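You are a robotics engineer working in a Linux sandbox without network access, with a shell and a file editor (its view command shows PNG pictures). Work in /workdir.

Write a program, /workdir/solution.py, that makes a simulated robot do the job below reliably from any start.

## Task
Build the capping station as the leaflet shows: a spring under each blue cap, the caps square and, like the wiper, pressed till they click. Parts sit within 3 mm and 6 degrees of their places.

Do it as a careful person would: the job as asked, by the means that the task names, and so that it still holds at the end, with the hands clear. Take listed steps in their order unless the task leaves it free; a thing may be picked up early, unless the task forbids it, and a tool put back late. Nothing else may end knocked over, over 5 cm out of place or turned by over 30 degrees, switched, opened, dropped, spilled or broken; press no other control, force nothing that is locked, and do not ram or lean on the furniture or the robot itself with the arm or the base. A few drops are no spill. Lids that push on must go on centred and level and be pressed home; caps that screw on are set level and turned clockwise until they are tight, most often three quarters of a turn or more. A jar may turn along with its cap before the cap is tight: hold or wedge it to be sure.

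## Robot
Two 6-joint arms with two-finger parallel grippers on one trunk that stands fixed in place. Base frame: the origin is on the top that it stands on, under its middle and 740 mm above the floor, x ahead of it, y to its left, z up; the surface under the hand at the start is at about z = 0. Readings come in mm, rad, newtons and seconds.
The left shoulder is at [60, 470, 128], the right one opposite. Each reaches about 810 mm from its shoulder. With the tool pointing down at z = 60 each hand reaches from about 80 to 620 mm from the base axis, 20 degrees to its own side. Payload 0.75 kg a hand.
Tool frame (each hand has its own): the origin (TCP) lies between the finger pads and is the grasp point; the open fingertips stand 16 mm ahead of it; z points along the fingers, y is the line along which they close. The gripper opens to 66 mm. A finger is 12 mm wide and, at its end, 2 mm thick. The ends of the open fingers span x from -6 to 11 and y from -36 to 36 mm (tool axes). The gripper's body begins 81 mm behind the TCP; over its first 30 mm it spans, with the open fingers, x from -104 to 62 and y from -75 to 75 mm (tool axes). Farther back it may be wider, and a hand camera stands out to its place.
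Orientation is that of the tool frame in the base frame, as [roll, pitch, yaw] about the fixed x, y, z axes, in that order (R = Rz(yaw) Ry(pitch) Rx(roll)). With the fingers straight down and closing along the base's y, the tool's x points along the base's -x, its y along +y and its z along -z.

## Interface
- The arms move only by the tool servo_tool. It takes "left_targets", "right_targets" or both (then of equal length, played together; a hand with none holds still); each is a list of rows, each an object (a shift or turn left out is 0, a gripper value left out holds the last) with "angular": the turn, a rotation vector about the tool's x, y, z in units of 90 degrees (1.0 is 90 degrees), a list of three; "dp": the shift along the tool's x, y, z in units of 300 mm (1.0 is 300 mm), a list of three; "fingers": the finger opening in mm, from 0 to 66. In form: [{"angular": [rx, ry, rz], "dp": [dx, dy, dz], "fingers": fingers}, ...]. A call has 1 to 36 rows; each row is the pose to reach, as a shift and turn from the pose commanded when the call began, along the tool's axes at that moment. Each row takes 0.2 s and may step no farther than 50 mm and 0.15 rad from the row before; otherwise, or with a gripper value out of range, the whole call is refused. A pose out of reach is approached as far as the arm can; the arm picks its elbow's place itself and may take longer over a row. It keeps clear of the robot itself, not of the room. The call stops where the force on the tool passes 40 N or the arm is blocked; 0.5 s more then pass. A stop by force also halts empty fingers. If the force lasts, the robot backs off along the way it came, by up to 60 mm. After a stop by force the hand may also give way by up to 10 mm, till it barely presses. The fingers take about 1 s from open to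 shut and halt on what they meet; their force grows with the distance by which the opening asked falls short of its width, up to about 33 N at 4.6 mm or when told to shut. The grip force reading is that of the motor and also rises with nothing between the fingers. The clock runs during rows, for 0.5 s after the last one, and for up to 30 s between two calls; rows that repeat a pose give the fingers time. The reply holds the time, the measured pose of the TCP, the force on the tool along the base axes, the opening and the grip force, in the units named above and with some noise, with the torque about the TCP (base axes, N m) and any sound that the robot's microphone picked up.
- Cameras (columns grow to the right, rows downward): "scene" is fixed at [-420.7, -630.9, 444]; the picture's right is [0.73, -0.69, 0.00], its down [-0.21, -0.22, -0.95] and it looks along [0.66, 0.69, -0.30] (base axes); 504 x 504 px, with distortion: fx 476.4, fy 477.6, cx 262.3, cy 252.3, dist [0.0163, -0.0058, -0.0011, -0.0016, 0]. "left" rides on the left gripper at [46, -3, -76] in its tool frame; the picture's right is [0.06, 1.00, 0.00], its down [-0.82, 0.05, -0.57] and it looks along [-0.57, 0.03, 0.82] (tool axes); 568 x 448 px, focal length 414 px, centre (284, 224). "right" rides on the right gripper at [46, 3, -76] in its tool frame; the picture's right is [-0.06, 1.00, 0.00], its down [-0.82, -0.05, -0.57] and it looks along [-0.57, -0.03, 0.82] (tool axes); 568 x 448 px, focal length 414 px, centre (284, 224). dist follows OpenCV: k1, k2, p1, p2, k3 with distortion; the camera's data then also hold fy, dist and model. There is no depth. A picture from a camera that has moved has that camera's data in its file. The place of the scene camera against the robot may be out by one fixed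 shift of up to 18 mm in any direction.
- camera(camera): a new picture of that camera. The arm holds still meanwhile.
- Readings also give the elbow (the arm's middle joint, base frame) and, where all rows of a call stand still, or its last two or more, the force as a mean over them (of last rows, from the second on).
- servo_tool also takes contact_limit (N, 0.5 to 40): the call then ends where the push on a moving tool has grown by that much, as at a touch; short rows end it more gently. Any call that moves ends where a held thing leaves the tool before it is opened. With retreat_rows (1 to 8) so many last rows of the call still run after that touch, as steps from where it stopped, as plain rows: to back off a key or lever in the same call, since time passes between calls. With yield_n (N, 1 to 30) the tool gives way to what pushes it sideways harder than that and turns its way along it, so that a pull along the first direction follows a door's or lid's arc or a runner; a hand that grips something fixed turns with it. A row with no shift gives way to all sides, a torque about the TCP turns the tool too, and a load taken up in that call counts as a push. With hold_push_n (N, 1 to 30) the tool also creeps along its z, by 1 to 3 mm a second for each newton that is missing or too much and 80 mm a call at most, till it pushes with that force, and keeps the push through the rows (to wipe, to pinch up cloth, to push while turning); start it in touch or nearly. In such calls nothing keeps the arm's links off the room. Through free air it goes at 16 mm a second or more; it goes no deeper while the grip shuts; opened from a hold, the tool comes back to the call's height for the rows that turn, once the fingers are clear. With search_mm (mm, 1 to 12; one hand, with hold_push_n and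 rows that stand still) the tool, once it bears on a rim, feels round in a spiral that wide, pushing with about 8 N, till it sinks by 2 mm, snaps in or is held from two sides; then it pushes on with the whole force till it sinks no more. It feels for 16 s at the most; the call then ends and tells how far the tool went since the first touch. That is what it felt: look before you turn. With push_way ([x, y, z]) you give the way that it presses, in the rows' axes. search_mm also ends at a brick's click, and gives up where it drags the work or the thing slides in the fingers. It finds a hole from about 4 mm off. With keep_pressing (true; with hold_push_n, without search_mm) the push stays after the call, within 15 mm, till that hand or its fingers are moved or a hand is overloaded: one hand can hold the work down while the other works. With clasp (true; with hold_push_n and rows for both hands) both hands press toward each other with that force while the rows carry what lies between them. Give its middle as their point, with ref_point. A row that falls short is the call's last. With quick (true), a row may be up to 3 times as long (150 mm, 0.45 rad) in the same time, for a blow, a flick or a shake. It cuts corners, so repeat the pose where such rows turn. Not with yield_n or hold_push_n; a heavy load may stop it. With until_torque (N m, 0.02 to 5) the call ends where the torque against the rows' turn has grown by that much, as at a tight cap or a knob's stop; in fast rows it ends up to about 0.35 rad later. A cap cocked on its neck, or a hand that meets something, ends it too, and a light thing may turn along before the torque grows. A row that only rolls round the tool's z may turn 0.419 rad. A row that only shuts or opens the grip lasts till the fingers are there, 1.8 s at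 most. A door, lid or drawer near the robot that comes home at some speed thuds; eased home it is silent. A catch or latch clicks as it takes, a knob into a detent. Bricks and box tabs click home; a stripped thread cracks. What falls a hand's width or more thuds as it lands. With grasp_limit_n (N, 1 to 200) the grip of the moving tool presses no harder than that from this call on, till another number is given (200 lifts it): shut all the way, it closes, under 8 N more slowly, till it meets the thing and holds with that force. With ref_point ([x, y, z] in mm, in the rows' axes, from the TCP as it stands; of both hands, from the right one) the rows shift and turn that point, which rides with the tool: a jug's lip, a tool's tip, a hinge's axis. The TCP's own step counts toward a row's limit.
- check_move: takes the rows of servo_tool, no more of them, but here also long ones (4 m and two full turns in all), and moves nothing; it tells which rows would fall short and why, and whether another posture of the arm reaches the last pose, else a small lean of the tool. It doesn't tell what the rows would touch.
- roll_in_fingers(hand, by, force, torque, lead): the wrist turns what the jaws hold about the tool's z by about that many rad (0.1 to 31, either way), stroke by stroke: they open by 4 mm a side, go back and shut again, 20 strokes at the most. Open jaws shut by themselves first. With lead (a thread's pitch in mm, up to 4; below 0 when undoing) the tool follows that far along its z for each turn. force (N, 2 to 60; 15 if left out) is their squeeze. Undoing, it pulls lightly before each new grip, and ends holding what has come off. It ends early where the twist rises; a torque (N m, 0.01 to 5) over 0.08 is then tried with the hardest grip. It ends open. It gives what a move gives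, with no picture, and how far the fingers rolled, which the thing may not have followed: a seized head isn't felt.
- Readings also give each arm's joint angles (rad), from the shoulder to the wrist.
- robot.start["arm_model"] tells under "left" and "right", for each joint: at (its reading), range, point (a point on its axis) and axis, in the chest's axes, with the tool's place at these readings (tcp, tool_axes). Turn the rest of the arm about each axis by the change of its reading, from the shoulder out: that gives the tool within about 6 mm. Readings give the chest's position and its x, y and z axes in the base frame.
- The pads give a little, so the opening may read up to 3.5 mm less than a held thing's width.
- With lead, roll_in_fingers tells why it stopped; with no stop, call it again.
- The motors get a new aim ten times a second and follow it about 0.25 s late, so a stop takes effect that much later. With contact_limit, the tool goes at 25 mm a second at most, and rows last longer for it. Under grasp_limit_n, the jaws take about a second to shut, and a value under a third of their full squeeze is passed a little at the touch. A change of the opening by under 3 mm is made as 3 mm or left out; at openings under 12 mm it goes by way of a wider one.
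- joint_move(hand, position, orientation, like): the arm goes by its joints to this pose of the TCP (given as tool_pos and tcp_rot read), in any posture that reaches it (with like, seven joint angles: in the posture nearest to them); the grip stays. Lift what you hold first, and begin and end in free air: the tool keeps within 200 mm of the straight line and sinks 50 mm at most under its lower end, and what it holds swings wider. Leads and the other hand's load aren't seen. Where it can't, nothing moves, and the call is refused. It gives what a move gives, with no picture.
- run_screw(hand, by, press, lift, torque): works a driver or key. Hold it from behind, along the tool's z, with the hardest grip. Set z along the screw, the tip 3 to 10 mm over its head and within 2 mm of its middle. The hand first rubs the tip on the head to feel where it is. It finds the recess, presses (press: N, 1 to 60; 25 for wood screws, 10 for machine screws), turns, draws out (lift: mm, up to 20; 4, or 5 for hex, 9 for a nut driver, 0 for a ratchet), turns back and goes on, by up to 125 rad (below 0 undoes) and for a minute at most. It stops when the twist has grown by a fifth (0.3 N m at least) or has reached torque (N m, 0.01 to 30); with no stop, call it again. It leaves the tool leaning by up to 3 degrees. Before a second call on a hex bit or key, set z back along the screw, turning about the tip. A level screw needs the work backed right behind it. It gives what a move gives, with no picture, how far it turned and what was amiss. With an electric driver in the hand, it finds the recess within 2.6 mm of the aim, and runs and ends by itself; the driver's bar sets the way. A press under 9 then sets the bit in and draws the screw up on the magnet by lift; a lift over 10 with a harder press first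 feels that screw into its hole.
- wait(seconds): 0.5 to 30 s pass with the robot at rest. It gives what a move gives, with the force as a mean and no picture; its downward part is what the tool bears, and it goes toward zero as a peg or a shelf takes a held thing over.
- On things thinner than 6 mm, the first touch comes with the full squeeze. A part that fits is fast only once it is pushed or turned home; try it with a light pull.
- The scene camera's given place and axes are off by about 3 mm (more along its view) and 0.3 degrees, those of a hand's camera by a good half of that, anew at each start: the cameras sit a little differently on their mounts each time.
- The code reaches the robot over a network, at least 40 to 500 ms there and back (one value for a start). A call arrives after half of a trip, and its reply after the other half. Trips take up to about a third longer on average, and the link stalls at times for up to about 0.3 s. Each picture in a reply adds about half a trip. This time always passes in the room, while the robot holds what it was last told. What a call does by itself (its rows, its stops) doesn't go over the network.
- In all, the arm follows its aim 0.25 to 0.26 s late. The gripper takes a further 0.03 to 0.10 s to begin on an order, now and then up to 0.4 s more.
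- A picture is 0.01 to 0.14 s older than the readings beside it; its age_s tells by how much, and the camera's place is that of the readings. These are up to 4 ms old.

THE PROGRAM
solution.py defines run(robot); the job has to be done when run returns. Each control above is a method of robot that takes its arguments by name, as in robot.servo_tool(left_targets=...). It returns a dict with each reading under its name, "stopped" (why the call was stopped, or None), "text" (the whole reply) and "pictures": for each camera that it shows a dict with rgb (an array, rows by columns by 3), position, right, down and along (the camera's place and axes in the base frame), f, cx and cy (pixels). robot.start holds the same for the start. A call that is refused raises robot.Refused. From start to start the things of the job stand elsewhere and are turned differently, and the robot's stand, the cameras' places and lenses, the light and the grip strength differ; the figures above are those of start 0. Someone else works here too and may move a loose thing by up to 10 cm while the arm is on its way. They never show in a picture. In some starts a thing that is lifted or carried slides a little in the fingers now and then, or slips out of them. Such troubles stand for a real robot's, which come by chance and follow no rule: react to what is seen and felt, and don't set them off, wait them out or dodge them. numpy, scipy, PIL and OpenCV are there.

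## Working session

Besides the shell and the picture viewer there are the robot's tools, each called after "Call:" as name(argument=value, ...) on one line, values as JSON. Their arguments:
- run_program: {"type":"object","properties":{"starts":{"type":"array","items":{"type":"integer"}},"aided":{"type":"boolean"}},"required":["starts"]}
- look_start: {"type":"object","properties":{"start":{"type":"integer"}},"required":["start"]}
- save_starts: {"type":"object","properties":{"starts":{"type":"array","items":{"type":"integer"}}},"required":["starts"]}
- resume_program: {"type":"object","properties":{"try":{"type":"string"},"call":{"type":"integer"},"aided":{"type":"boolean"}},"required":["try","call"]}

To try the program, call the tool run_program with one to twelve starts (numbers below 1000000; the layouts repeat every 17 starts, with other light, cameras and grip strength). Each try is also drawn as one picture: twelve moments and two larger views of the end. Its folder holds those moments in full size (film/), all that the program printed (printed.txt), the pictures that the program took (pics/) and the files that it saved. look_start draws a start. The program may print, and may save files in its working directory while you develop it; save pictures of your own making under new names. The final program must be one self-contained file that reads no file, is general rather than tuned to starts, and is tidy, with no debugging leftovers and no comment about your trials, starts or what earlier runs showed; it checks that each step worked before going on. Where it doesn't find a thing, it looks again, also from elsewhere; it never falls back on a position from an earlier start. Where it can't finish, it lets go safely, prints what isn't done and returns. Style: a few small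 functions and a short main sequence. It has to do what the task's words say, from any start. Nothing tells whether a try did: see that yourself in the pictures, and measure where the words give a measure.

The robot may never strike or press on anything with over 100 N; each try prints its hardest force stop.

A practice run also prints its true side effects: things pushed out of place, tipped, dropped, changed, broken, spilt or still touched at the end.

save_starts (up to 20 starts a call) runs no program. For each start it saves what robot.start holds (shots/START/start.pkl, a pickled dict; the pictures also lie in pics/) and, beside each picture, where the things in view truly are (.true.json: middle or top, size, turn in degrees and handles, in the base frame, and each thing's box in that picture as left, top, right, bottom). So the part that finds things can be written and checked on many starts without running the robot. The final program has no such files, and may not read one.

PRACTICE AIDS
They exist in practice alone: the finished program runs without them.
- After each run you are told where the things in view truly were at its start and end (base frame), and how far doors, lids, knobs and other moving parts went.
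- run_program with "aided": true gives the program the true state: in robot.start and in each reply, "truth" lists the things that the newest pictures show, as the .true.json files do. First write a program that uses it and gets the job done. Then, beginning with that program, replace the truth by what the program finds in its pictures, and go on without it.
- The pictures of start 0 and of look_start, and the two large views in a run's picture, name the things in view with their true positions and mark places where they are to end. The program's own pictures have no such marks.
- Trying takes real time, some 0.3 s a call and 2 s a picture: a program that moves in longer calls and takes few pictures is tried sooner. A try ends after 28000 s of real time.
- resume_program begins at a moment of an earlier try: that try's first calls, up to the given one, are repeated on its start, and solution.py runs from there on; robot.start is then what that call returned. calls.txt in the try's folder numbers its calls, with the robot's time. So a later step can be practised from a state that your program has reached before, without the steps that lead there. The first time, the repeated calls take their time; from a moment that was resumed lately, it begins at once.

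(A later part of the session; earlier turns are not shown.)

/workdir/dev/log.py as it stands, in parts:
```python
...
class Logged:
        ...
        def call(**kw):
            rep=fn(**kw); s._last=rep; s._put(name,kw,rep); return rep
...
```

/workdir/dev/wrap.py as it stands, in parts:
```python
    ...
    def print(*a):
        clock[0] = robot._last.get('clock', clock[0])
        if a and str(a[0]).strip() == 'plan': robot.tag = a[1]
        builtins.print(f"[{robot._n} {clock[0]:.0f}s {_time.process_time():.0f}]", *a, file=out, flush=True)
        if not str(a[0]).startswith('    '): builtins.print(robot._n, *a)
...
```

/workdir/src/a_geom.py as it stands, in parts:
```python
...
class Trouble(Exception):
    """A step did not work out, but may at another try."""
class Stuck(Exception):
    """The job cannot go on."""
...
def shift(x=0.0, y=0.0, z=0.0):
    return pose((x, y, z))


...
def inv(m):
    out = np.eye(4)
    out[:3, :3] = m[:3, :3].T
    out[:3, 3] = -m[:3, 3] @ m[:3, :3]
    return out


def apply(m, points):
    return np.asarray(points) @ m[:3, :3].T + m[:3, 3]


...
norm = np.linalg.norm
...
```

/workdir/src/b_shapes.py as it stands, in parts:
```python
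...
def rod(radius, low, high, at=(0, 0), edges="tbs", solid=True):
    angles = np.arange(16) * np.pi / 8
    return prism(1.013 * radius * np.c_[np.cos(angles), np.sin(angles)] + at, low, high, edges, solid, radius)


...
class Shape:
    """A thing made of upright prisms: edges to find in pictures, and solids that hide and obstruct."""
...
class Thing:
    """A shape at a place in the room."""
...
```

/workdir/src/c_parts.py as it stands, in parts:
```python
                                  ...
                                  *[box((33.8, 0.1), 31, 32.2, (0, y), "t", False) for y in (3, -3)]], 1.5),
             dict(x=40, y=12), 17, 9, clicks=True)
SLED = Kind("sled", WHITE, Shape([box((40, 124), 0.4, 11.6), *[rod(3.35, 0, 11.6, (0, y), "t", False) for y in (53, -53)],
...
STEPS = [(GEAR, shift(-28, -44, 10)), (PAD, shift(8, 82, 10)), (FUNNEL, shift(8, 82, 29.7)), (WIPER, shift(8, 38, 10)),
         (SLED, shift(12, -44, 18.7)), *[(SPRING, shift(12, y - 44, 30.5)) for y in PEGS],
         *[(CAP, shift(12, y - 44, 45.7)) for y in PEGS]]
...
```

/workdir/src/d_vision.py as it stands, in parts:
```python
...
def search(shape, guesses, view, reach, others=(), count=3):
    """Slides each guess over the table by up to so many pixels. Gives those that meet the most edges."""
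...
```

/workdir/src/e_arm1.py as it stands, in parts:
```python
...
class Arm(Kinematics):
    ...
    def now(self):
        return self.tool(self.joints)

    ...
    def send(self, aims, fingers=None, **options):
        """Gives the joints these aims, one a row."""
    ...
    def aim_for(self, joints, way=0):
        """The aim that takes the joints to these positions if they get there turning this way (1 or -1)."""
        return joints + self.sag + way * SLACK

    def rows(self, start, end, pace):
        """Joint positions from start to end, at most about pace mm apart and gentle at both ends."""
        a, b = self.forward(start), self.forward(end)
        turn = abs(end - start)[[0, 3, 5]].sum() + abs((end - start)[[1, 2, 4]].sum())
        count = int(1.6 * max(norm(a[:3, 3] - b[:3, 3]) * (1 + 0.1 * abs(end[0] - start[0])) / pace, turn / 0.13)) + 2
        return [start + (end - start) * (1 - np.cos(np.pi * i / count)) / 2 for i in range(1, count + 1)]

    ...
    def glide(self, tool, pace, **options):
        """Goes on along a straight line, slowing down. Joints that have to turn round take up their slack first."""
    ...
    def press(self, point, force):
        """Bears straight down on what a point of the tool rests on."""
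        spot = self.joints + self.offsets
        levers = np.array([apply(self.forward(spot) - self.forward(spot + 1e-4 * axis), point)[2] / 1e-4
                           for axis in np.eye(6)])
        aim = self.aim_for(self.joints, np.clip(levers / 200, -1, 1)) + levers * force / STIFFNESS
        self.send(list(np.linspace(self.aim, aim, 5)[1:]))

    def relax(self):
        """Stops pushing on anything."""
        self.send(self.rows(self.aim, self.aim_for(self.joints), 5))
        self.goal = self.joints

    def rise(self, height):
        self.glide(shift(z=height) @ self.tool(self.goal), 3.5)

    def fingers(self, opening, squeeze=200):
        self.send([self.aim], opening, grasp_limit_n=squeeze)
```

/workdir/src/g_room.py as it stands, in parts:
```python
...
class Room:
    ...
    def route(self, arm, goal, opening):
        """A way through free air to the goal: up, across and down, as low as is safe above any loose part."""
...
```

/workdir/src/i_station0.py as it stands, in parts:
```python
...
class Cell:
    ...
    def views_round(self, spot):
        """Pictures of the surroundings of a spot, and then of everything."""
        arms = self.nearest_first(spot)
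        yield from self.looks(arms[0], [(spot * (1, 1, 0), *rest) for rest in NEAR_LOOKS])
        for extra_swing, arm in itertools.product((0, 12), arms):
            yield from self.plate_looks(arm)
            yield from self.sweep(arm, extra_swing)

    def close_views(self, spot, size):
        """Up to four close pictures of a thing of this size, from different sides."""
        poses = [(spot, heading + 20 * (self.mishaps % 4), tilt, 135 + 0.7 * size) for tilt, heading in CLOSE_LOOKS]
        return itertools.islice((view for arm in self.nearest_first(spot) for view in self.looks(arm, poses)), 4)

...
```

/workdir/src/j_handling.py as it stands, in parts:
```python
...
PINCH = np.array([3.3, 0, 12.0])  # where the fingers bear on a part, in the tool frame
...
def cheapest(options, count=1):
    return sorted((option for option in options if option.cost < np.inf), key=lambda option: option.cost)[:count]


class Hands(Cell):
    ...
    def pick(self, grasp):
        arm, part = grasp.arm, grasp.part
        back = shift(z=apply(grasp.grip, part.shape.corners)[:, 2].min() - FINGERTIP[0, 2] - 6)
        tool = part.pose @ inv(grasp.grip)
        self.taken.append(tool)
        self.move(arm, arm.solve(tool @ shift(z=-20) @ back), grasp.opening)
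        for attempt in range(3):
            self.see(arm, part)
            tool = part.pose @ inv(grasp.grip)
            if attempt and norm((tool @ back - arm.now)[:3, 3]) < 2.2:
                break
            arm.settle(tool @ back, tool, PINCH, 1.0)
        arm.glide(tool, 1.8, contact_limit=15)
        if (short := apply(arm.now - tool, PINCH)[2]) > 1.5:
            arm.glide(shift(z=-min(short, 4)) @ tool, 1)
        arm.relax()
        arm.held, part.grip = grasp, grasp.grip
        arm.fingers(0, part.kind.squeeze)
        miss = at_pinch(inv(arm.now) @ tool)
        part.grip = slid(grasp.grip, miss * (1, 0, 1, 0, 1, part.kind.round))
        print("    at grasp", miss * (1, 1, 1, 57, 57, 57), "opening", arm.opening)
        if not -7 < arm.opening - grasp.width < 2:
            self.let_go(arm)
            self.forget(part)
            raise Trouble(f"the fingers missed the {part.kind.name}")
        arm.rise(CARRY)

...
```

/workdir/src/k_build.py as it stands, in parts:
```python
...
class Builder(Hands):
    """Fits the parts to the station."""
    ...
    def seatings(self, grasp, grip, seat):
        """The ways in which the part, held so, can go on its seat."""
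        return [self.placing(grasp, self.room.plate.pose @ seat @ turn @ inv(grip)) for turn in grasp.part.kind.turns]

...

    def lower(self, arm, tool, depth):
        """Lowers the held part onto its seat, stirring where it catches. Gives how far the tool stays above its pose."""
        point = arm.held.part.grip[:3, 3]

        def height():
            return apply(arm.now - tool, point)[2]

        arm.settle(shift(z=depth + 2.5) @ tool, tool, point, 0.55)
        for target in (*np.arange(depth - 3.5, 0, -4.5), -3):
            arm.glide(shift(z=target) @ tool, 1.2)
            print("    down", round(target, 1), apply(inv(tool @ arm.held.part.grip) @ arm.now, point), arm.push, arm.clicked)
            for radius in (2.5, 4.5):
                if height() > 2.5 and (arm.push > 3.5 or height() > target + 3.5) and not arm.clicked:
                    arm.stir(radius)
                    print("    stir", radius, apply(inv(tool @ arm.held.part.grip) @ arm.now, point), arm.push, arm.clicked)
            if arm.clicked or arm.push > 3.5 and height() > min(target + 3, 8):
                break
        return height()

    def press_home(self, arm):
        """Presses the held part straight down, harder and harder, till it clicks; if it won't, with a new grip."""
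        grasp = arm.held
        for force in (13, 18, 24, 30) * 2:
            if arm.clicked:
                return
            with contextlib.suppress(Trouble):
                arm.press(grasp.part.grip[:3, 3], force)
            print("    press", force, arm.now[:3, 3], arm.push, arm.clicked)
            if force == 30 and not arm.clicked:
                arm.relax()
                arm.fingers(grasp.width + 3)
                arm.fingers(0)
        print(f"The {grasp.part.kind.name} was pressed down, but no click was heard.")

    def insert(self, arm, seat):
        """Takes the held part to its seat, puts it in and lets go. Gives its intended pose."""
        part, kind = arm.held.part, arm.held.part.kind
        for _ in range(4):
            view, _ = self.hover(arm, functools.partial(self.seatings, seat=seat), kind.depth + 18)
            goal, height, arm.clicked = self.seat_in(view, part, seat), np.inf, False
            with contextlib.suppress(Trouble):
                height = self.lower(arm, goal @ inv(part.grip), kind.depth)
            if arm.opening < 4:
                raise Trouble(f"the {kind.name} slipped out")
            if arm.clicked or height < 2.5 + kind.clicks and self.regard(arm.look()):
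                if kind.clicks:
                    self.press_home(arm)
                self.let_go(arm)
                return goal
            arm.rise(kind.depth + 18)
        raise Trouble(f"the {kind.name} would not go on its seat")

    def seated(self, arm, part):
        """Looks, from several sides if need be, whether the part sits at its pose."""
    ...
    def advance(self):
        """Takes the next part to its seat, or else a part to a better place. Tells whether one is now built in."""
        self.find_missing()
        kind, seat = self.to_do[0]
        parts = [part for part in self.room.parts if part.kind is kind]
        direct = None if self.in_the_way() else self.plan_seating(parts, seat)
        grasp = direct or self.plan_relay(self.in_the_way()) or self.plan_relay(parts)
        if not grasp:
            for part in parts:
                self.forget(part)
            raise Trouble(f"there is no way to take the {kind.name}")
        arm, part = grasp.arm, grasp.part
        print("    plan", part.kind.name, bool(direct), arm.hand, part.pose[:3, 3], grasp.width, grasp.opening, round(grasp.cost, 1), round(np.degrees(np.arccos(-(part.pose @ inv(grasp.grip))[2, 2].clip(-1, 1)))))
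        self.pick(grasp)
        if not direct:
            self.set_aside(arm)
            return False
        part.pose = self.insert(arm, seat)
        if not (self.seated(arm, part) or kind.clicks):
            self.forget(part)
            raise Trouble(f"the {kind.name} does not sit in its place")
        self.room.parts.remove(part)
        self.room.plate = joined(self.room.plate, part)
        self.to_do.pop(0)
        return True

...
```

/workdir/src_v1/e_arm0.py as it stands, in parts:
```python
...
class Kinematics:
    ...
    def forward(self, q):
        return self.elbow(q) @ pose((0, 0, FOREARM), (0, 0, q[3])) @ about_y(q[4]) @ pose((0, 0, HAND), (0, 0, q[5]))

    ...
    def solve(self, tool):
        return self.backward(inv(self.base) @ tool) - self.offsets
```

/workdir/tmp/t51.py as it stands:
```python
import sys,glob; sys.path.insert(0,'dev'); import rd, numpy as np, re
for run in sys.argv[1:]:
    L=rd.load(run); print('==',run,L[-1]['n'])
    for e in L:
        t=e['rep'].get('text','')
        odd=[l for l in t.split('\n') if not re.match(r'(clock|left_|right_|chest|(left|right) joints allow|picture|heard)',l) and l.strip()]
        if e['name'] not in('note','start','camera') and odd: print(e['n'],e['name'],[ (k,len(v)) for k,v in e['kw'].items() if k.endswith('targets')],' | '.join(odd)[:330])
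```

```bash
cd /workdir
python - <<'E'
import re,glob,numpy as np,collections
A=collections.defaultdict(list)
for f in sorted(glob.glob('/workdir/runs/02[45]*/debug.txt')):
    for l in open(f):
        m=re.search(r' plan (\w+) .*\] (\d+) ',l)
        if m: part=m[1],int(m[2])
        m=re.search(r'at grasp .* opening (\S+)',l)
        if m: A[part].append(float(m[1]))
for k,v in A.items(): print(k,len(v),np.percentile(v,(0,10,50,90,100)).round(1))
import sys; sys.path.insert(0,'dev'); from sub import sub
sub('e_arm1.py','''        """Bears straight down on what a point of the tool rests on."""''','''        """Bears straight down on what a point of the tool rests on, and eases off: sounds are heard only in a call."""''')
sub('e_arm1.py','''        self.send(list(np.linspace(self.aim, aim, 5)[1:]))
''','''        self.send([*np.linspace(self.aim, aim, 5)[1:], aim, aim, aim, *np.linspace(aim, self.aim_for(self.joints), 4)[1:]])
''')
sub('k_build.py','''    def lower(self, arm, tool, depth):''','''    def lower(self, arm, tool):''')
sub('k_build.py','''        point = arm.held.part.grip[:3, 3]

''','''        point, kind = arm.held.part.grip[:3, 3], arm.held.part.kind

''')
sub('k_build.py','''shift(z=depth + 2.5) @ tool''','''shift(z=kind.depth + 2.5) @ tool''')
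sub('k_build.py','''(*np.arange(depth - 3.5, 0, -4.5), -3):''','''(*np.arange(kind.depth - 3.5, 1, -4.5), -0.5 if kind.clicks else -3):''')
sub('k_build.py','''goal @ inv(part.grip), kind.depth)''','''goal @ inv(part.grip))''')
sub('k_build.py','''if it won't, with a new grip."""''','''if it won't, from higher up."""''')
sub('k_build.py','''        for force in (13, 18, 24, 30) * 2:
            if arm.clicked:
                return
            with contextlib.suppress(Trouble):
                arm.press(grasp.part.grip[:3, 3], force)
            print("    press", force, arm.now[:3, 3], arm.push, arm.clicked)
            if force == 30 and not arm.clicked:
                arm.relax()
                arm.fingers(grasp.width + 3)
                arm.fingers(0)
        print(f"The {grasp.part.kind.name} was pressed down, but no click was heard.")
''','''        for force in (14, 20, 28, None, 16, 24, 30):
            if arm.clicked:
                return
            with contextlib.suppress(Trouble):
                if force:
                    arm.press(grasp.part.grip[:3, 3], force)
                else:
                    arm.relax()
                    arm.fingers(grasp.width + 4)
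                    arm.rise(3)
                    arm.fingers(0)
            print("    press", force, arm.now[:3, 3], arm.push, arm.clicked)
        if not arm.clicked:
            print(f"The {grasp.part.kind.name} was pressed down, but no click was heard.")
''')
sub('k_build.py','''        if not (self.seated(arm, part) or kind.clicks):''','''        if not (self.seated(arm, part) or arm.clicked):''')
sub('j_handling.py','''        if (short := apply(arm.now - tool, PINCH)[2]) > 1.5:
            arm.glide(shift(z=-min(short, 4)) @ tool, 1)
''','''        if abs(short := apply(arm.now - tool, PINCH)[2]) > 1.5:
            arm.glide(shift(z=-short.clip(-2, 4)) @ tool, 1)
''')
sub('c_parts.py','''dict(x=40, y=12), 17, 9, clicks=True)''','''dict(x=40, y=12), 17.5, 9, clicks=True)''')
E
cat > dev/drop.py <<'E'


_insert = Builder.insert
def _dropping(self, arm, seat):
    """development: from some step on, let each part fall on its way, and picture it"""
    import os
    robot, part = arm.robot, arm.held.part
    if not hasattr(self, 'rng'):
        self.rng = np.random.default_rng(int(abs(robot.start['left_tool_pos'][0] * 1000 + robot.start['right_tool_pos'][1] * 77)))
        self.first, self.drops = self.rng.choice([0, 1, 2, 3, 3, 4, 5, 5, 6, 9, 9, 10]), 0
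    if len(STEPS) - len(self.to_do) < self.first: return _insert(self, arm, seat)
    rest = cheapest(self.seatings(arm.held, part.grip, seat))[0]
    path = self.room.route(arm, arm.solve(shift(z=part.kind.depth + 18) @ rest.tool), arm.opening)
    stops = [arm.aim, *map(arm.aim_for, path)]; rows = [r for a, b in zip(stops, stops[1:]) for r in arm.rows(a, b, 20)]
    left = self.rng.choice([0, 0, 15, 30, 50, 80, 130]); far = [norm((arm.forward(r) - arm.forward(rows[-1]))[:2, 3]) for r in rows]
    k = max(1, min(i for i, d in enumerate(far) if d <= left + 0.5) if left else len(rows) - 1)
    arm.send(rows[:k]); at = arm.now @ part.grip; arm.send(rows[k:k + 3] + [rows[min(k + 2, len(rows) - 1)]] * 3, 66); arm.goal = arm.joints; arm.held = None
    self.room.parts.remove(part); arm.rise(50); names = dict(gear='lift gear', pad='waste ink pad', funnel='spittoon funnel', wiper='nozzle wiper', sled='cap sled', spring='cap spring', cap='nozzle cap')
    known = [p.middle for p in self.room.parts if p.kind is part.kind] + [apply(self.room.plate.pose @ s, part.shape.middle) for k_, s in STEPS[:self.first] if k_ is part.kind]
    t = None
    for view in self.views_round(at[:3, 3]):
        t = min([t for t in robot._last['truth'] if t['name'] == names[part.kind.name] and all(norm(t['centre'] - m) > 8 for m in known)], key=lambda t: norm(t['centre'] - at[:3, 3]), default=None)
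        if t: break
    print('    dropped', part.kind.name, left, at[:3, 3], t and (apply(inv(self.room.plate.pose), t['centre']), t['yaw'], t['tilt']))
    if t:
        robot.tag = 'drop', self.drops, part.kind.name, t
        list(self.close_views(np.array(t['centre']) * (1, 1, 0) + (0, 0, 10), part.shape.size.max())); robot.tag = 'after'
        blob = Thing(Shape([rod(part.shape.size.max() / 2, 0, t['foot_top_z'][1])]), shift(*t['centre'][:2])); self.room.fixtures.append(blob)
    self.drops += 1; self.to_do.pop(0)
    if self.drops >= 4 or not self.to_do: raise Stuck('enough drops')
    raise Trouble('dropped on purpose')
Builder.insert = _dropping
Builder.in_the_way_ = Builder.in_the_way
E
dev/mk.sh src/*.py dev/log.py dev/wrap.py dev/drop.py
```

```text
('gear', 15) 21 [12.9 12.9 13.7 13.9 13.9]
('pad', 40) 21 [34.8 35.  36.  36.7 36.9]
('funnel', 47) 21 [46.2 46.2 46.5 46.7 46.7]
('wiper', 40) 20 [38.7 38.7 38.8 39.  39.1]
('sled', 40) 22 [38.8 38.9 39.  39.1 39.3]
('spring', 12) 102 [10.  10.2 10.5 10.9 11.1]
('cap', 28) 83 [26.8 27.3 27.4 27.5 27.7]
('cap', 18) 4 [17.  17.  17.1 17.1 17.1]
('spring', 15) 4 [14.2 14.3 14.4 14.6 14.6]
('wiper', 12) 2 [10.9 10.9 11.  11.1 11.1]
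('pad', 56) 1 [51.8 51.8 51.8 51.8 51.8]
1579 solution.py
```

Call:
run_program(starts=[0,1,3,4,7,8,9,11,217,219], aided=true)

```text
start 0: the program ran to its end; ended at 1238 s after 477 calls; force stops 0; side effects: none; picture: runs/026_start0/film.png
truly, at the start (base frame, mm): lift gear middle [144.0, -7.0, 11.0], turned -115.0 degrees; waste ink pad middle [435.0, 43.0, 17.0], turned -146.0 degrees; spittoon funnel middle [127.0, 322.0, 15.0], turned 64.0 degrees; cap sled middle [84.0, 102.0, 17.0], turned -99.0 degrees; cap spring middle [264.0, 204.0, 8.0], turned 101.0 degrees; cap spring middle [255.0, -128.0, 8.0], turned -20.0 degrees; cap spring middle [423.0, -57.0, 8.0], turned 28.0 degrees; cap spring middle [365.0, -93.0, 8.0], turned 170.0 degrees; nozzle wiper middle [342.0, 280.0, 16.0], turned 140.0 degrees; nozzle cap middle [288.0, -259.0, 9.0], turned 89.0 degrees; nozzle cap middle [427.0, -114.0, 9.0], turned 60.0 degrees; nozzle cap middle [507.0, -270.0, 9.0], turned 34.0 degrees; nozzle cap middle [222.0, -195.0, 9.0], turned -78.0 degrees; peg strip middle [375.0, -255.0, 8.0], turned -90.0 degrees; station leaflet middle [619.0, 59.0, 133.0], turned -87.0 degrees
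truly, at the end (base frame, mm): lift gear middle [249.0, -19.0, 21.0], turned -102.0 degrees; spittoon funnel middle [285.0, 108.0, 45.0], turned 90.0 degrees; cap sled middle [289.0, -19.0, 36.0], turned -90.0 degrees; cap spring middle [289.0, 17.0, 39.0], turned 5.0 degrees; cap spring middle [289.0, -31.0, 39.0], turned 71.0 degrees; cap spring middle [289.0, -7.0, 39.0], turned 173.0 degrees; nozzle wiper middle [285.0, 63.0, 26.0], turned 90.0 degrees; nozzle cap middle [285.0, -167.0, 9.0], turned 1.0 degrees; nozzle cap middle [361.0, -52.0, 9.0], turned 74.0 degrees; nozzle cap middle [474.0, 45.0, 9.0], turned -7.0 degrees; nozzle cap middle [266.0, -76.0, 39.0], turned -118.0 degrees; peg strip middle [375.0, -255.0, 8.0], turned -90.0 degrees
392 Trying again: dropped on purpose
418 Trying again: dropped on purpose
445 Trying again: dropped on purpose
472 Not finished: enough drops. Still to be fitted:

start 1: the program ran to its end; ended at 1203 s after 485 calls; force stops 0; side effects: none; picture: runs/026_start1/film.png
truly, at the start (base frame, mm): lift gear middle [414.0, -32.0, 11.0], turned 115.0 degrees; waste ink pad middle [105.0, 26.0, 17.0], turned 138.0 degrees; spittoon funnel middle [398.0, 265.0, 15.0], turned 72.0 degrees; cap sled middle [211.0, 279.0, 17.0], turned -176.0 degrees; cap spring middle [341.0, 54.0, 14.0], turned -75.0 degrees; cap spring middle [96.0, -182.0, 8.0], turned 66.0 degrees; cap spring middle [164.0, -101.0, 8.0], turned -95.0 degrees; nozzle wiper middle [436.0, 411.0, 16.0], turned 81.0 degrees; nozzle cap middle [42.0, -260.0, 9.0], turned 116.0 degrees; nozzle cap middle [459.0, 143.0, 9.0], turned -58.0 degrees; nozzle cap middle [320.0, -164.0, 9.0], turned -41.0 degrees; peg strip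 middle [375.0, -255.0, 8.0], turned -90.0 degrees; station leaflet middle [614.0, -77.0, 133.0], turned -91.0 degrees
truly, at the end (base frame, mm): lift gear middle [249.0, -19.0, 21.0], turned 140.0 degrees; spittoon funnel middle [284.0, 107.0, 45.0], turned 90.0 degrees; cap sled middle [289.0, -19.0, 36.0], turned 90.0 degrees; cap spring middle [289.0, -31.0, 39.0], turned 22.0 degrees; cap spring middle [289.0, -55.0, 39.0], turned 96.0 degrees; cap spring middle [289.0, -7.0, 39.0], turned -59.0 degrees; nozzle wiper middle [285.0, 63.0, 26.0], turned -90.0 degrees; nozzle cap middle [287.0, -154.0, 9.0], turned 73.0 degrees; nozzle cap middle [109.0, -1.0, 9.0], turned 4.0 degrees; nozzle cap middle [289.0, 17.0, 55.0], turned -90.0 degrees; nozzle cap middle [318.0, -167.0, 9.0], turned -40.0 degrees; peg strip middle [375.0, -255.0, 8.0], turned -90.0 degrees
426 Trying again: dropped on purpose
454 Trying again: dropped on purpose
480 Not finished: enough drops. Still to be fitted:

start 3: the program ran to its end; ended at 1558 s after 489 calls; force stops 0; side effects: none; picture: runs/026_start3/film.png
truly, at the start (base frame, mm): lift gear middle [106.0, -61.0, 11.0], turned -157.0 degrees; waste ink pad middle [28.0, 198.0, 17.0], turned -146.0 degrees; spittoon funnel middle [37.0, 99.0, 15.0], turned 123.0 degrees; cap sled middle [442.0, 358.0, 17.0], turned 97.0 degrees; cap spring middle [353.0, -102.0, 8.0], turned -159.0 degrees; cap spring middle [369.0, -16.0, 8.0], turned 97.0 degrees; cap spring middle [327.0, 110.0, 8.0], turned 93.0 degrees; nozzle wiper middle [202.0, 232.0, 16.0], turned 7.0 degrees; nozzle cap middle [142.0, -119.0, 9.0], turned -173.0 degrees; nozzle cap middle [389.0, -279.0, 9.0], turned 14.0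 degrees; nozzle cap middle [337.0, 27.0, 9.0], turned 97.0 degrees; nozzle cap middle [231.0, -151.0, 9.0], turned 93.0 degrees; station leaflet middle [554.0, -16.0, 133.0], turned -85.0 degrees; peg strip middle [325.0, -255.0, 8.0], turned -90.0 degrees
truly, at the end (base frame, mm): lift gear middle [199.0, -19.0, 21.0], turned -149.0 degrees; waste ink pad middle [221.0, 107.0, 40.0], turned -91.0 degrees; spittoon funnel middle [109.0, -26.0, 15.0], turned 30.0 degrees; cap sled middle [442.0, 358.0, 17.0], turned 97.0 degrees; cap spring middle [353.0, -102.0, 8.0], turned -159.0 degrees; cap spring middle [427.0, 35.0, 8.0], turned 111.0 degrees; cap spring middle [327.0, 110.0, 8.0], turned 93.0 degrees; cap spring middle [151.0, -327.0, 8.0], turned 68.0 degrees; nozzle wiper middle [202.0, 232.0, 16.0], turned 7.0 degrees; nozzle cap middle [142.0, -119.0, 9.0], turned -173.0 degrees; nozzle cap middle [389.0, -279.0, 9.0], turned 14.0 degrees; nozzle cap middle [337.0, 27.0, 9.0], turned 97.0 degrees; nozzle cap middle [231.0, -151.0, 9.0], turned 93.0 degrees; peg strip middle [325.0, -255.0, 8.0], turned -90.0 degrees
197 Trying again: dropped on purpose
206 Trying again: the funnel or something beside it has moved
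229 Trying again: the funnel or something beside it has moved
485 Not finished: too many tries. Still to be fitted: funnel, wiper, sled, spring, spring, spring, spring, cap, cap, cap, cap

start 4: the program ran to its end; ended at 1486 s after 531 calls; force stops 0; side effects: none; picture: runs/026_start4/film.png
truly, at the start (base frame, mm): lift gear middle [265.0, -149.0, 11.0], turned -72.0 degrees; waste ink pad middle [440.0, 111.0, 17.0], turned 161.0 degrees; spittoon funnel middle [178.0, 331.0, 15.0], turned -172.0 degrees; cap sled middle [429.0, 315.0, 17.0], turned -144.0 degrees; cap spring middle [481.0, -70.0, 8.0], turned -162.0 degrees; cap spring middle [205.0, -131.0, 8.0], turned 93.0 degrees; cap spring middle [291.0, -280.0, 8.0], turned 11.0 degrees; cap spring middle [482.0, -185.0, 8.0], turned 165.0 degrees; nozzle wiper middle [363.0, 206.0, 16.0], turned -61.0 degrees; nozzle cap middle [441.0, -260.0, 9.0], turned 151.0 degrees; nozzle cap middle [355.0, -427.0, 9.0], turned 40.0 degrees; nozzle cap middle [318.0, -335.0, 9.0], turned -18.0 degrees; peg strip middle [375.0, -255.0, 8.0], turned -90.0 degrees; station leaflet middle [615.0, 0.0, 133.0], turned -92.0 degrees
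truly, at the end (base frame, mm): lift gear middle [249.0, -19.0, 21.0], turned -57.0 degrees; spittoon funnel middle [285.0, 107.0, 45.0], turned -90.0 degrees; cap sled middle [289.0, -19.0, 36.0], turned 90.0 degrees; cap spring middle [289.0, -55.0, 39.0], turned 22.0 degrees; nozzle wiper middle [285.0, 63.0, 26.0], turned -90.0 degrees; nozzle cap middle [182.0, -12.0, 9.0], turned 155.0 degrees; nozzle cap middle [381.0, -132.0, 9.0], turned -122.0 degrees; nozzle cap middle [388.0, 10.0, 9.0], turned 89.0 degrees; nozzle cap middle [369.0, -72.0, 14.0], turned 39.0 degrees; peg strip middle [375.0, -255.0, 8.0], turned -90.0 degrees
395 Trying again: dropped on purpose
421 Trying again: dropped on purpose
446 Trying again: dropped on purpose
455 Trying again: a pose was out of reach
464 Trying again: a pose was out of reach
474 Trying again: a pose was out of reach
526 Not finished: enough drops. Still to be fitted:

start 7: the program ran to its end; ended at 1236 s after 473 calls; force stops 0; side effects: none; picture: runs/026_start7/film.png
truly, at the start (base frame, mm): lift gear middle [383.0, -100.0, 11.0], turned -87.0 degrees; waste ink pad middle [133.0, 317.0, 17.0], turned -163.0 degrees; spittoon funnel middle [79.0, 208.0, 15.0], turned -62.0 degrees; cap sled middle [503.0, 300.0, 17.0], turned -158.0 degrees; cap spring middle [207.0, 5.0, 8.0], turned -55.0 degrees; cap spring middle [353.0, -32.0, 8.0], turned 141.0 degrees; cap spring middle [310.0, -150.0, 8.0], turned -166.0 degrees; cap spring middle [171.0, -151.0, 8.0], turned -165.0 degrees; nozzle wiper middle [348.0, 303.0, 16.0], turned -47.0 degrees; nozzle cap middle [188.0, -194.0, 9.0], turned 125.0 degrees; nozzle cap middle [244.0, -347.0, 9.0], turned 87.0 degrees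; nozzle cap middle [381.0, 92.0, 9.0], turned -12.0 degrees; nozzle cap middle [221.0, -287.0, 9.0], turned -154.0 degrees; station leaflet middle [540.0, -96.0, 133.0], turned -83.0 degrees; peg strip middle [375.0, -255.0, 8.0], turned -90.0 degrees
truly, at the end (base frame, mm): lift gear middle [249.0, -19.0, 21.0], turned -90.0 degrees; spittoon funnel middle [285.0, 108.0, 45.0], turned -90.0 degrees; cap sled middle [289.0, -19.0, 36.0], turned 90.0 degrees; cap spring middle [289.0, -55.0, 39.0], turned -20.0 degrees; cap spring middle [288.0, -31.0, 39.0], turned -141.0 degrees; cap spring middle [288.0, -7.0, 39.0], turned -171.0 degrees; nozzle wiper middle [285.0, 63.0, 26.0], turned -90.0 degrees; nozzle cap middle [252.0, -35.0, 26.0], turned -81.0 degrees; nozzle cap middle [363.0, -112.0, 14.0], turned -26.0 degrees; nozzle cap middle [289.0, 17.0, 55.0], turned 90.0 degrees; nozzle cap middle [426.0, -74.0, 9.0], turned 16.0 degrees; peg strip middle [375.0, -255.0, 8.0], turned -90.0 degrees; station leaflet middle [540.0, -96.0, 133.0], turned -83.0 degrees
200 Trying again: the funnel or something beside it has moved
430 Trying again: dropped on purpose
445 Trying again: dropped on purpose
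469 Not finished: enough drops. Still to be fitted:

start 8: the program ran to its end; ended at 1289 s after 455 calls; force stops 0; side effects: none; picture: runs/026_start8/film.png
truly, at the start (base frame, mm): lift gear middle [146.0, -164.0, 11.0], turned 4.0 degrees; waste ink pad middle [409.0, 185.0, 17.0], turned -13.0 degrees; spittoon funnel middle [87.0, 167.0, 15.0], turned -118.0 degrees; cap sled middle [423.0, 32.0, 17.0], turned 51.0 degrees; cap spring middle [556.0, -325.0, 8.0], turned -9.0 degrees; cap spring middle [323.0, -306.0, 8.0], turned -13.0 degrees; cap spring middle [196.0, -386.0, 8.0], turned -77.0 degrees; nozzle wiper middle [422.0, 262.0, 16.0], turned -125.0 degrees; nozzle cap middle [335.0, -448.0, 9.0], turned -91.0 degrees; nozzle cap middle [283.0, -175.0, 9.0], turned -179.0 degrees; nozzle cap middle [467.0, -133.0, 9.0], turned 153.0 degrees; nozzle cap middle [90.0, -332.0, 9.0], turned -23.0 degrees; peg strip middle [375.0, -255.0, 8.0], turned -90.0 degrees
truly, at the end (base frame, mm): lift gear middle [249.0, -19.0, 21.0], turned 4.0 degrees; waste ink pad middle [285.0, 107.0, 27.0], turned 90.0 degrees; spittoon funnel middle [285.0, 107.0, 45.0], turned -90.0 degrees; cap sled middle [289.0, -19.0, 36.0], turned 90.0 degrees; cap spring middle [269.0, -238.0, 6.0], turned -129.0 degrees; nozzle wiper middle [285.0, 63.0, 26.0], turned 90.0 degrees; nozzle cap middle [335.0, -448.0, 9.0], turned -91.0 degrees; nozzle cap middle [398.0, -155.0, 9.0], turned -113.0 degrees; nozzle cap middle [467.0, -133.0, 9.0], turned 153.0 degrees; nozzle cap middle [90.0, -332.0, 9.0], turned -23.0 degrees; peg strip middle [375.0, -255.0, 8.0], turned -90.0 degrees
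285 Trying again: stopped in row 6 (left hand): the held thing left the tool
370 Trying again: dropped on purpose
396 Trying again: dropped on purpose
424 Trying again: dropped on purpose
450 Not finished: enough drops. Still to be fitted: cap, cap, cap

start 9: the program ran to its end; ended at 1151 s after 460 calls; force stops 0; side effects: none; picture: runs/026_start9/film.png
truly, at the start (base frame, mm): lift gear middle [410.0, -247.0, 11.0], turned 73.0 degrees; waste ink pad middle [371.0, 19.0, 17.0], turned -28.0 degrees; spittoon funnel middle [386.0, 118.0, 15.0], turned -107.0 degrees; cap sled middle [315.0, 404.0, 17.0], turned 60.0 degrees; cap spring middle [341.0, -162.0, 8.0], turned -66.0 degrees; cap spring middle [389.0, -55.0, 8.0], turned 69.0 degrees; cap spring middle [136.0, -97.0, 8.0], turned 99.0 degrees; nozzle wiper middle [294.0, 265.0, 16.0], turned -53.0 degrees; nozzle cap middle [187.0, -244.0, 9.0], turned -174.0 degrees; nozzle cap middle [250.0, -274.0, 9.0], turned -79.0 degrees; nozzle cap middle [148.0, -289.0, 9.0], turned 25.0 degrees; nozzle cap middle [436.0, -91.0, 9.0], turned -131.0 degrees; station leaflet middle [578.0, -53.0, 133.0], turned -92.0 degrees; peg strip middle [325.0, -305.0, 8.0], turned -90.0 degrees
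truly, at the end (base frame, mm): lift gear middle [199.0, -69.0, 21.0], turned 104.0 degrees; waste ink pad middle [235.0, 57.0, 27.0], turned 90.0 degrees; spittoon funnel middle [235.0, 58.0, 45.0], turned -90.0 degrees; cap sled middle [239.0, -70.0, 36.0], turned 90.0 degrees; cap spring middle [239.0, -106.0, 39.0], turned 158.0 degrees; cap spring middle [239.0, -58.0, 39.0], turned 114.0 degrees; nozzle wiper middle [235.0, 13.0, 26.0], turned -90.0 degrees; nozzle cap middle [232.0, -199.0, 9.0], turned 153.0 degrees; nozzle cap middle [418.0, -133.0, 14.0], turned -47.0 degrees; nozzle cap middle [78.0, -81.0, 14.0], turned -179.0 degrees; nozzle cap middle [314.0, -115.0, 9.0], turned -62.0 degrees; peg strip middle [325.0, -305.0, 8.0], turned -90.0 degrees
375 Trying again: dropped on purpose
400 Trying again: dropped on purpose
425 Trying again: dropped on purpose
455 Not finished: enough drops. Still to be fitted:

start 11: the program ran to its end; ended at 2169 s after 680 calls; force stops 0; side effects: none; picture: runs/026_start11/film.png
truly, at the start (base frame, mm): lift gear middle [192.0, -230.0, 11.0], turned -20.0 degrees; spittoon funnel middle [408.0, 426.0, 15.0], turned 13.0 degrees; cap sled middle [389.0, 262.0, 17.0], turned -85.0 degrees; cap spring middle [382.0, 42.0, 8.0], turned -17.0 degrees; cap spring middle [320.0, -163.0, 8.0], turned 40.0 degrees; cap spring middle [427.0, -404.0, 8.0], turned -175.0 degrees; cap spring middle [286.0, -41.0, 18.0], turned -131.0 degrees; nozzle cap middle [203.0, -400.0, 9.0], turned -125.0 degrees; nozzle cap middle [288.0, -234.0, 9.0], turned -20.0 degrees; nozzle cap middle [271.0, -354.0, 9.0], turned -173.0 degrees; nozzle cap middle [246.0, -199.0, 9.0], turned -176.0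 degrees; peg strip middle [375.0, -255.0, 8.0], turned -90.0 degrees
truly, at the end (base frame, mm): lift gear middle [249.0, -19.0, 21.0], turned -14.0 degrees; waste ink pad middle [285.0, 107.0, 27.0], turned -90.0 degrees; spittoon funnel middle [285.0, 106.0, 45.0], turned 90.0 degrees; cap sled middle [345.0, -24.0, 19.0], turned -151.0 degrees; cap spring middle [106.0, -28.0, 8.0], turned 96.0 degrees; cap spring middle [98.0, 31.0, 8.0], turned -131.0 degrees; cap spring middle [179.0, 4.0, 6.0], turned 129.0 degrees; nozzle wiper middle [153.0, 22.0, 16.0], turned 13.0 degrees; nozzle cap middle [203.0, -400.0, 9.0], turned -125.0 degrees; nozzle cap middle [288.0, -234.0, 9.0], turned -20.0 degrees; nozzle cap middle [271.0, -354.0, 9.0], turned -173.0 degrees; nozzle cap middle [246.0, -199.0, 9.0], turned -176.0 degrees; peg strip middle [375.0, -255.0, 8.0], turned -90.0 degrees
289 Trying again: dropped on purpose
316 Trying again: dropped on purpose
342 Trying again: dropped on purpose
676 Not finished: a spring was not found. Still to be fitted: spring, spring, spring, cap, cap, cap, cap

start 217: the program ran to its end; ended at 1212 s after 466 calls; force stops 0; side effects: none; picture: runs/026_start217/film.png
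truly, at the start (base frame, mm): lift gear middle [201.0, -163.0, 11.0], turned 31.0 degrees; waste ink pad middle [188.0, 374.0, 17.0], turned -15.0 degrees; spittoon funnel middle [418.0, 185.0, 15.0], turned -51.0 degrees; cap sled middle [287.0, 280.0, 17.0], turned 179.0 degrees; cap spring middle [353.0, -411.0, 8.0], turned 31.0 degrees; cap spring middle [408.0, 108.0, 8.0], turned 142.0 degrees; cap spring middle [169.0, -42.0, 8.0], turned -114.0 degrees; nozzle wiper middle [432.0, 24.0, 16.0], turned -30.0 degrees; nozzle cap middle [32.0, -190.0, 9.0], turned 100.0 degrees; nozzle cap middle [443.0, -77.0, 9.0], turned 73.0 degrees; nozzle cap middle [445.0, -165.0, 9.0], turned -122.0 degrees; peg strip middle [375.0, -255.0, 8.0], turned -90.0 degrees; station leaflet middle [607.0, -20.0, 133.0], turned -95.0 degrees
truly, at the end (base frame, mm): lift gear middle [249.0, -19.0, 21.0], turned 29.0 degrees; spittoon funnel middle [285.0, 108.0, 45.0], turned -90.0 degrees; cap sled middle [289.0, -19.0, 36.0], turned 90.0 degrees; cap spring middle [289.0, -55.0, 39.0], turned -15.0 degrees; cap spring middle [289.0, -7.0, 39.0], turned 142.0 degrees; cap spring middle [288.0, 17.0, 39.0], turned 151.0 degrees; cap spring middle [289.0, -31.0, 39.0], turned -72.0 degrees; nozzle wiper middle [285.0, 63.0, 26.0], turned 90.0 degrees; nozzle cap middle [289.0, 17.0, 55.0], turned 90.0 degrees; nozzle cap middle [348.0, -37.0, 13.0], turned -71.0 degrees; nozzle cap middle [371.0, -58.0, 9.0], turned 61.0 degrees; nozzle cap middle [430.0, -44.0, 9.0], turned 48.0 degrees; peg strip middle [375.0, -255.0, 8.0], turned -90.0 degrees
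408 Trying again: dropped on purpose
434 Trying again: dropped on purpose
462 Not finished: enough drops. Still to be fitted:

start 219: the program ran to its end; ended at 1152 s after 468 calls; force stops 0; side effects: none; picture: runs/026_start219/film.png
truly, at the start (base frame, mm): lift gear middle [380.0, -112.0, 11.0], turned -148.0 degrees; waste ink pad middle [442.0, 122.0, 17.0], turned 23.0 degrees; spittoon funnel middle [86.0, 293.0, 15.0], turned 111.0 degrees; cap sled middle [218.0, 235.0, 17.0], turned -72.0 degrees; cap spring middle [195.0, -119.0, 8.0], turned 120.0 degrees; cap spring middle [438.0, -20.0, 8.0], turned -139.0 degrees; cap spring middle [189.0, -384.0, 8.0], turned 33.0 degrees; cap spring middle [475.0, -131.0, 8.0], turned 139.0 degrees; nozzle wiper middle [485.0, 331.0, 16.0], turned 17.0 degrees; nozzle cap middle [88.0, -268.0, 9.0], turned 71.0 degrees; nozzle cap middle [176.0, -306.0, 9.0], turned -42.0 degrees; nozzle cap middle [82.0, -179.0, 9.0], turned -154.0 degrees; nozzle cap middle [436.0, -354.0, 9.0], turned 63.0 degrees; peg strip middle [375.0, -255.0, 8.0], turned -90.0 degrees
truly, at the end (base frame, mm): lift gear middle [249.0, -19.0, 21.0], turned -142.0 degrees; waste ink pad middle [285.0, 108.0, 27.0], turned 90.0 degrees; spittoon funnel middle [285.0, 108.0, 45.0], turned -90.0 degrees; cap sled middle [289.0, -19.0, 36.0], turned -90.0 degrees; cap spring middle [289.0, 16.0, 39.0], turned -172.0 degrees; cap spring middle [288.0, -32.0, 39.0], turned 129.0 degrees; cap spring middle [289.0, -56.0, 39.0], turned 159.0 degrees; cap spring middle [289.0, -8.0, 39.0], turned -176.0 degrees; nozzle wiper middle [285.0, 63.0, 26.0], turned -90.0 degrees; nozzle cap middle [189.0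, 9.0, 9.0], turned 143.0 degrees; nozzle cap middle [271.0, -119.0, 9.0], turned -78.0 degrees; nozzle cap middle [254.0, -39.0, 26.0], turned 84.0 degrees; nozzle cap middle [355.0, -28.0, 9.0], turned 100.0 degrees; peg strip middle [375.0, -255.0, 8.0], turned -90.0 degrees
383 Trying again: dropped on purpose
409 Trying again: dropped on purpose
436 Trying again: dropped on purpose
463 Not finished: enough drops. Still to be fitted:
```

```bash
cd /workdir
grep -H "dropped " runs/026*/debug.txt | grep -v Trying | sed 's/runs.026_start//; s/.debug.txt//; s/array//' | cut -c1-150; grep -E "^\[(2[6-9][0-9]|30[0-9]|31[0-9]|32[0-9]) " runs/026_start8/debug.txt | grep -v -E "settle|is it|down" | cut -c1-150; python tmp/t51.py 026_start4 026_start8 | cut -c1-330; grep -E "^\[(44[6-9]|4[5-9][0-9]) " runs/026_start4/debug.txt | grep -E "plan|Trying|see" | cut -c1-150;  grep -h "press " runs/026*/debug.txt | awk '{print $5,$NF}' | sort | uniq -c
```

```text
0:[381 943s 77]     dropped cap 50 [330.52 -16.67  75.58] (([199.92,  21.88,   9.  ]), -7.0, 180)
0:[409 1032s 79]     dropped cap 80 [353.91 -52.56  69.3 ] (([ 86.87, -75.06,   9.  ]), 74.0, 0)
0:[435 1093s 81]     dropped cap 30 [275.78 -71.45  74.27] (([ -8.14, -99.  ,  39.  ]), -118.0, 23)
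0:[462 1166s 83]     dropped cap 15 [293.78 -82.28  73.27] (([ -8.14, -99.  ,  39.  ]), -118.0, 20)
1:[416 1013s 91]     dropped cap 130 [ 283.32 -156.24   89.86] (([  13.04, -178.05,    9.  ]), 73.0, 0)
1:[445 1088s 92]     dropped cap 15 [268.77 -37.39  75.27] (([  13.04, -178.05,    9.  ]), 73.0, 0)
1:[471 1149s 94]     dropped cap 130 [ 314.08 -167.19   46.45] (([  43.99, -191.17,    9.  ]), -40.0, 0)
11:[279 793s 79]     dropped wiper 130 [152.49  21.51  50.62] (([-122.59,   -2.93,   16.  ]), 13.0, 0)
11:[307 876s 81]     dropped sled 15 [300.33  -5.37  86.52] (([ 69.79, -47.29,  19.  ]), -151.0, 136)
11:[333 962s 86]     dropped spring 50 [235.99  48.86  78.8 ] (([-96.44, -20.7 ,   6.  ]), 129.0, 90)
217:[399 1016s 85]     dropped cap 30 [317.13 -24.45  99.06] (([152.34, -69.72,   9.  ]), 48.0, 0)
217:[425 1082s 86]     dropped cap 50 [320.43 -84.02  79.33] (([ 89.33, -84.69,   9.  ]), 67.0, 0)
217:[452 1147s 88]     dropped cap 30 [322.21 -53.07  89.13] (([ 70.34, -62.68,  13.  ]), -71.0, 161)
219:[374 879s 74]     dropped cap 0 [283.2   15.51  73.96] (([-86.35, -15.1 ,   9.  ]), 143.0, 180)
219:[400 955s 76]     dropped cap 30 [311.62 -31.53  72.34] (([ 79.63, -52.18,   9.  ]), 100.0, 178)
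219:[426 1021s 77]     dropped cap 0 [282.98 -32.04  72.4 ] (([-21.37, -63.13,  26.  ]), 84.0, 85)
219:[454 1096s 80]     dropped cap 50 [ 268.56 -120.5   107.9 ] (([  -4.41, -143.14,    9.  ]), -78.0, 0)
3:[188 551s 59]     dropped pad 15 [206.4  108.86  50.79] (([-3.46, 84.53, 40.  ]), -91.0, 34)
4:[386 1035s 80]     dropped cap 15 [298.05   2.04  75.46] (([116.22, -14.12,   9.  ]), 89.0, 90)
4:[412 1123s 82]     dropped cap 30 [302.91 -38.3   76.84] (([ 98.04, -96.31,  14.  ]), 39.0, 90)
4:[437 1193s 83]     dropped cap 130 [ 375.15 -132.57   66.48] (([ 110.63, -156.18,    9.  ]), -122.0, 0)
4:[517 1426s 93]     dropped cap 80 [207.99 -22.97  70.61] (([-89.55, -38.17,   9.  ]), 155.0, 0)
7:[430 1112s 97]     dropped cap 15 [297.69 -28.98 102.36] (([  5.99, -14.05,  55.  ]), 90.0, 0)
7:[445 1147s 98]     dropped cap 30 [308.67 -62.32  77.56] (([  5.99, -14.05,  55.  ]), 90.0, 0)
7:[460 1181s 99]     dropped cap 0 [290.79 -52.37  71.39] (([-31.58, -65.64,  26.  ]), -81.0, 0)
8:[361 1002s 90]     dropped spring 80 [357.46 -64.07  89.48] (([ 83.63, -82.94,   8.  ]), 40.0, 0)
8:[387 1076s 92]     dropped spring 130 [ 336.83 -162.61   72.95] (([  65.74, -182.15,    8.  ]), 6.0, 0)
8:[415 1152s 95]     dropped spring 50 [ 299.21 -111.69  102.54] (([  65.74, -182.15,    8.  ]), 6.0, 0)
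8:[440 1222s 97]     dropped cap 30 [298.95 -18.63  97.25] (([ 123.68, -176.5 ,    9.  ]), -113.0, 90)
9:[364 872s 80]     dropped cap 30 [232.71 -71.47  81.05] (([-151.41,  -57.36,   14.  ]), -179.0, 90)
9:[391 955s 82]     dropped cap 30 [253.2  -89.92  73.16] (([ 188.55, -109.64,   14.  ]), -47.0, 90)
9:[416 1017s 84]     dropped cap 15 [ 237.61 -106.98   72.39] (([   2.5 , -175.49,    9.  ]), 153.0, 90)
9:[446 1093s 86]     dropped cap 30 [278.98 -92.37  70.12] (([ 84.57, -91.55,   9.  ]), -62.0, 90)
[266 773s 68]     in hand 0.92 [-0.17 -0.02  0.01 -0.07 -0.6  -0.04] 0.92 38.7
[267 777s 68]     press 14 [284.47  57.63  38.88] -3.7 True
[272 777s 68]     check 0.84 [ 0.02 -0.28 -0.39 -0.16  0.54 -0.09]
[272 777s 68]     plan sled True left [422.08  28.06   0.  ] 40 58 3.0 0
[274 777s 68]     see sled 0.94 [-0.4   0.64  0.23  0.12  0.08  0.02]
[278 802s 69]     see sled 0.94 [-0.23 -0.21  0.23 -0.04  0.12  0.02]
[280 806s 69]     see sled 0.93 [ 0.17  0.3   0.31 -0.07  0.01  0.02]
[284 818s 70]     at grasp [-0.04  0.29  4.38  0.3  -0.    0.19] opening 39.0
[285 820s 70] Trying again: stopped in row 6 (left hand): the held thing left the tool
[296 820s 79]     inspected sled 0.83 [421.35  28.9   16.95] [ 0. -0.  1.] 2
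[296 820s 79]     found 1 at [422.47  27.11  10.  ]
[296 820s 80]     plan sled True left [421.35  28.9    0.  ] 40 58 3.0 0
[298 820s 80]     see sled 0.93 [-1.53  0.7   0.02 -0.08 -0.02  0.03]
[300 863s 80]     see sled 0.92 [ 0.28  0.24  0.19  0.03  0.04 -0.01]
[303 873s 81]     at grasp [-1.38  1.51 -1.45 -0.12 -0.27 -0.11] opening 39.0
[306 873s 82]     in hand 0.89 [ 0.49  0.09  0.22  0.3   0.05 -0.07] 0.89 39.0
[306 873s 82]     station 0.81 [ 0.03 -0.11  0.61 -0.02 -0.09 -0.04]
[316 906s 83]     in hand 0.86 [ 0.09  0.04 -0.15 -0.09  0.09 -0.03] 0.86 39.0
[321 906s 83]     check 0.98 [ 0.1  -0.49 -0.06 -0.13 -0.25  0.11]
[321 906s 85]     plan spring True right [ 419.34 -141.19    0.  ] 12 30 2.0 0
[324 906s 86]     see spring 0.77 [ 0.16 -0.36 -0.11  0.    0.05 -0.52]
[328 939s 86]     see spring 0.8 [ 0.22  0.08  0.15  0.01  0.05 -0.21]
== 026_start4 531
454 servo_tool [('right_targets', 14)] right hand out of reach, approached as far as the arm can: row 5 (row 5: the arm would meet the robot's body; short by 4.0 mm and 0.0 rad)
463 servo_tool [('right_targets', 15)] right hand out of reach, approached as far as the arm can: row 6 (row 6: the arm would meet the robot's body; short by 4.0 mm and 0.0 rad)
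473 servo_tool [('right_targets', 16)] right hand out of reach, approached as far as the arm can: row 12 (row 12: the arm would meet the robot's body; short by 4.0 mm and 0.0 rad)
== 026_start8 455
284 servo_tool [('left_targets', 16)] stopped in row 6 (left hand): the held thing left the tool; the commanded pose is now the measured one
[446 1193s 84] Trying again: dropped on purpose
[449 1242s 84]     plan cap True right [ 44.41 -73.79   0.  ] 18 36 9.6 15
[451 1242s 84]     see cap 0.95 [-0.38  0.09  0.69  0.04  0.02  0.17]
[454 1256s 85]     see cap 0.88 [ 0.81  0.73  0.44 -0.01 -0.03 -0.35]
[455 1259s 85] Trying again: a pose was out of reach
[458 1266s 85]     plan cap True right [ 44.83 -72.98   1.13] 18 36 7.6 15
[461 1266s 85]     see cap 0.94 [-0.6  -0.77  0.18  0.04  0.02  0.2 ]
[463 1273s 86]     see cap 0.91 [-0.3  -0.08 -0.39  0.01  0.05  0.01]
[464 1276s 86] Trying again: a pose was out of reach
[467 1283s 87]     plan cap False right [ 43.93 -73.83   0.91] 18 36 4.3 30
[471 1283s 87]     see cap 0.87 [ 0.05 -0.39 -0.41 -0.   -0.08  0.1 ]
[473 1302s 87]     see cap 0.88 [-0.03  0.24 -0.4  -0.01 -0.11 -0.06]
[474 1306s 88] Trying again: a pose was out of reach
[477 1312s 88]     plan cap False right [ 43.95 -73.97   0.1 ] 18 36 4.9 33
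[481 1312s 89]     see cap 0.9 [-0.02 -0.01  0.09 -0.06 -0.11 -0.01]
[483 1329s 89]     see cap 0.89 [ 0.43 -0.06 -0.25 -0.01 -0.06 -0.31]
     11 14 True
```

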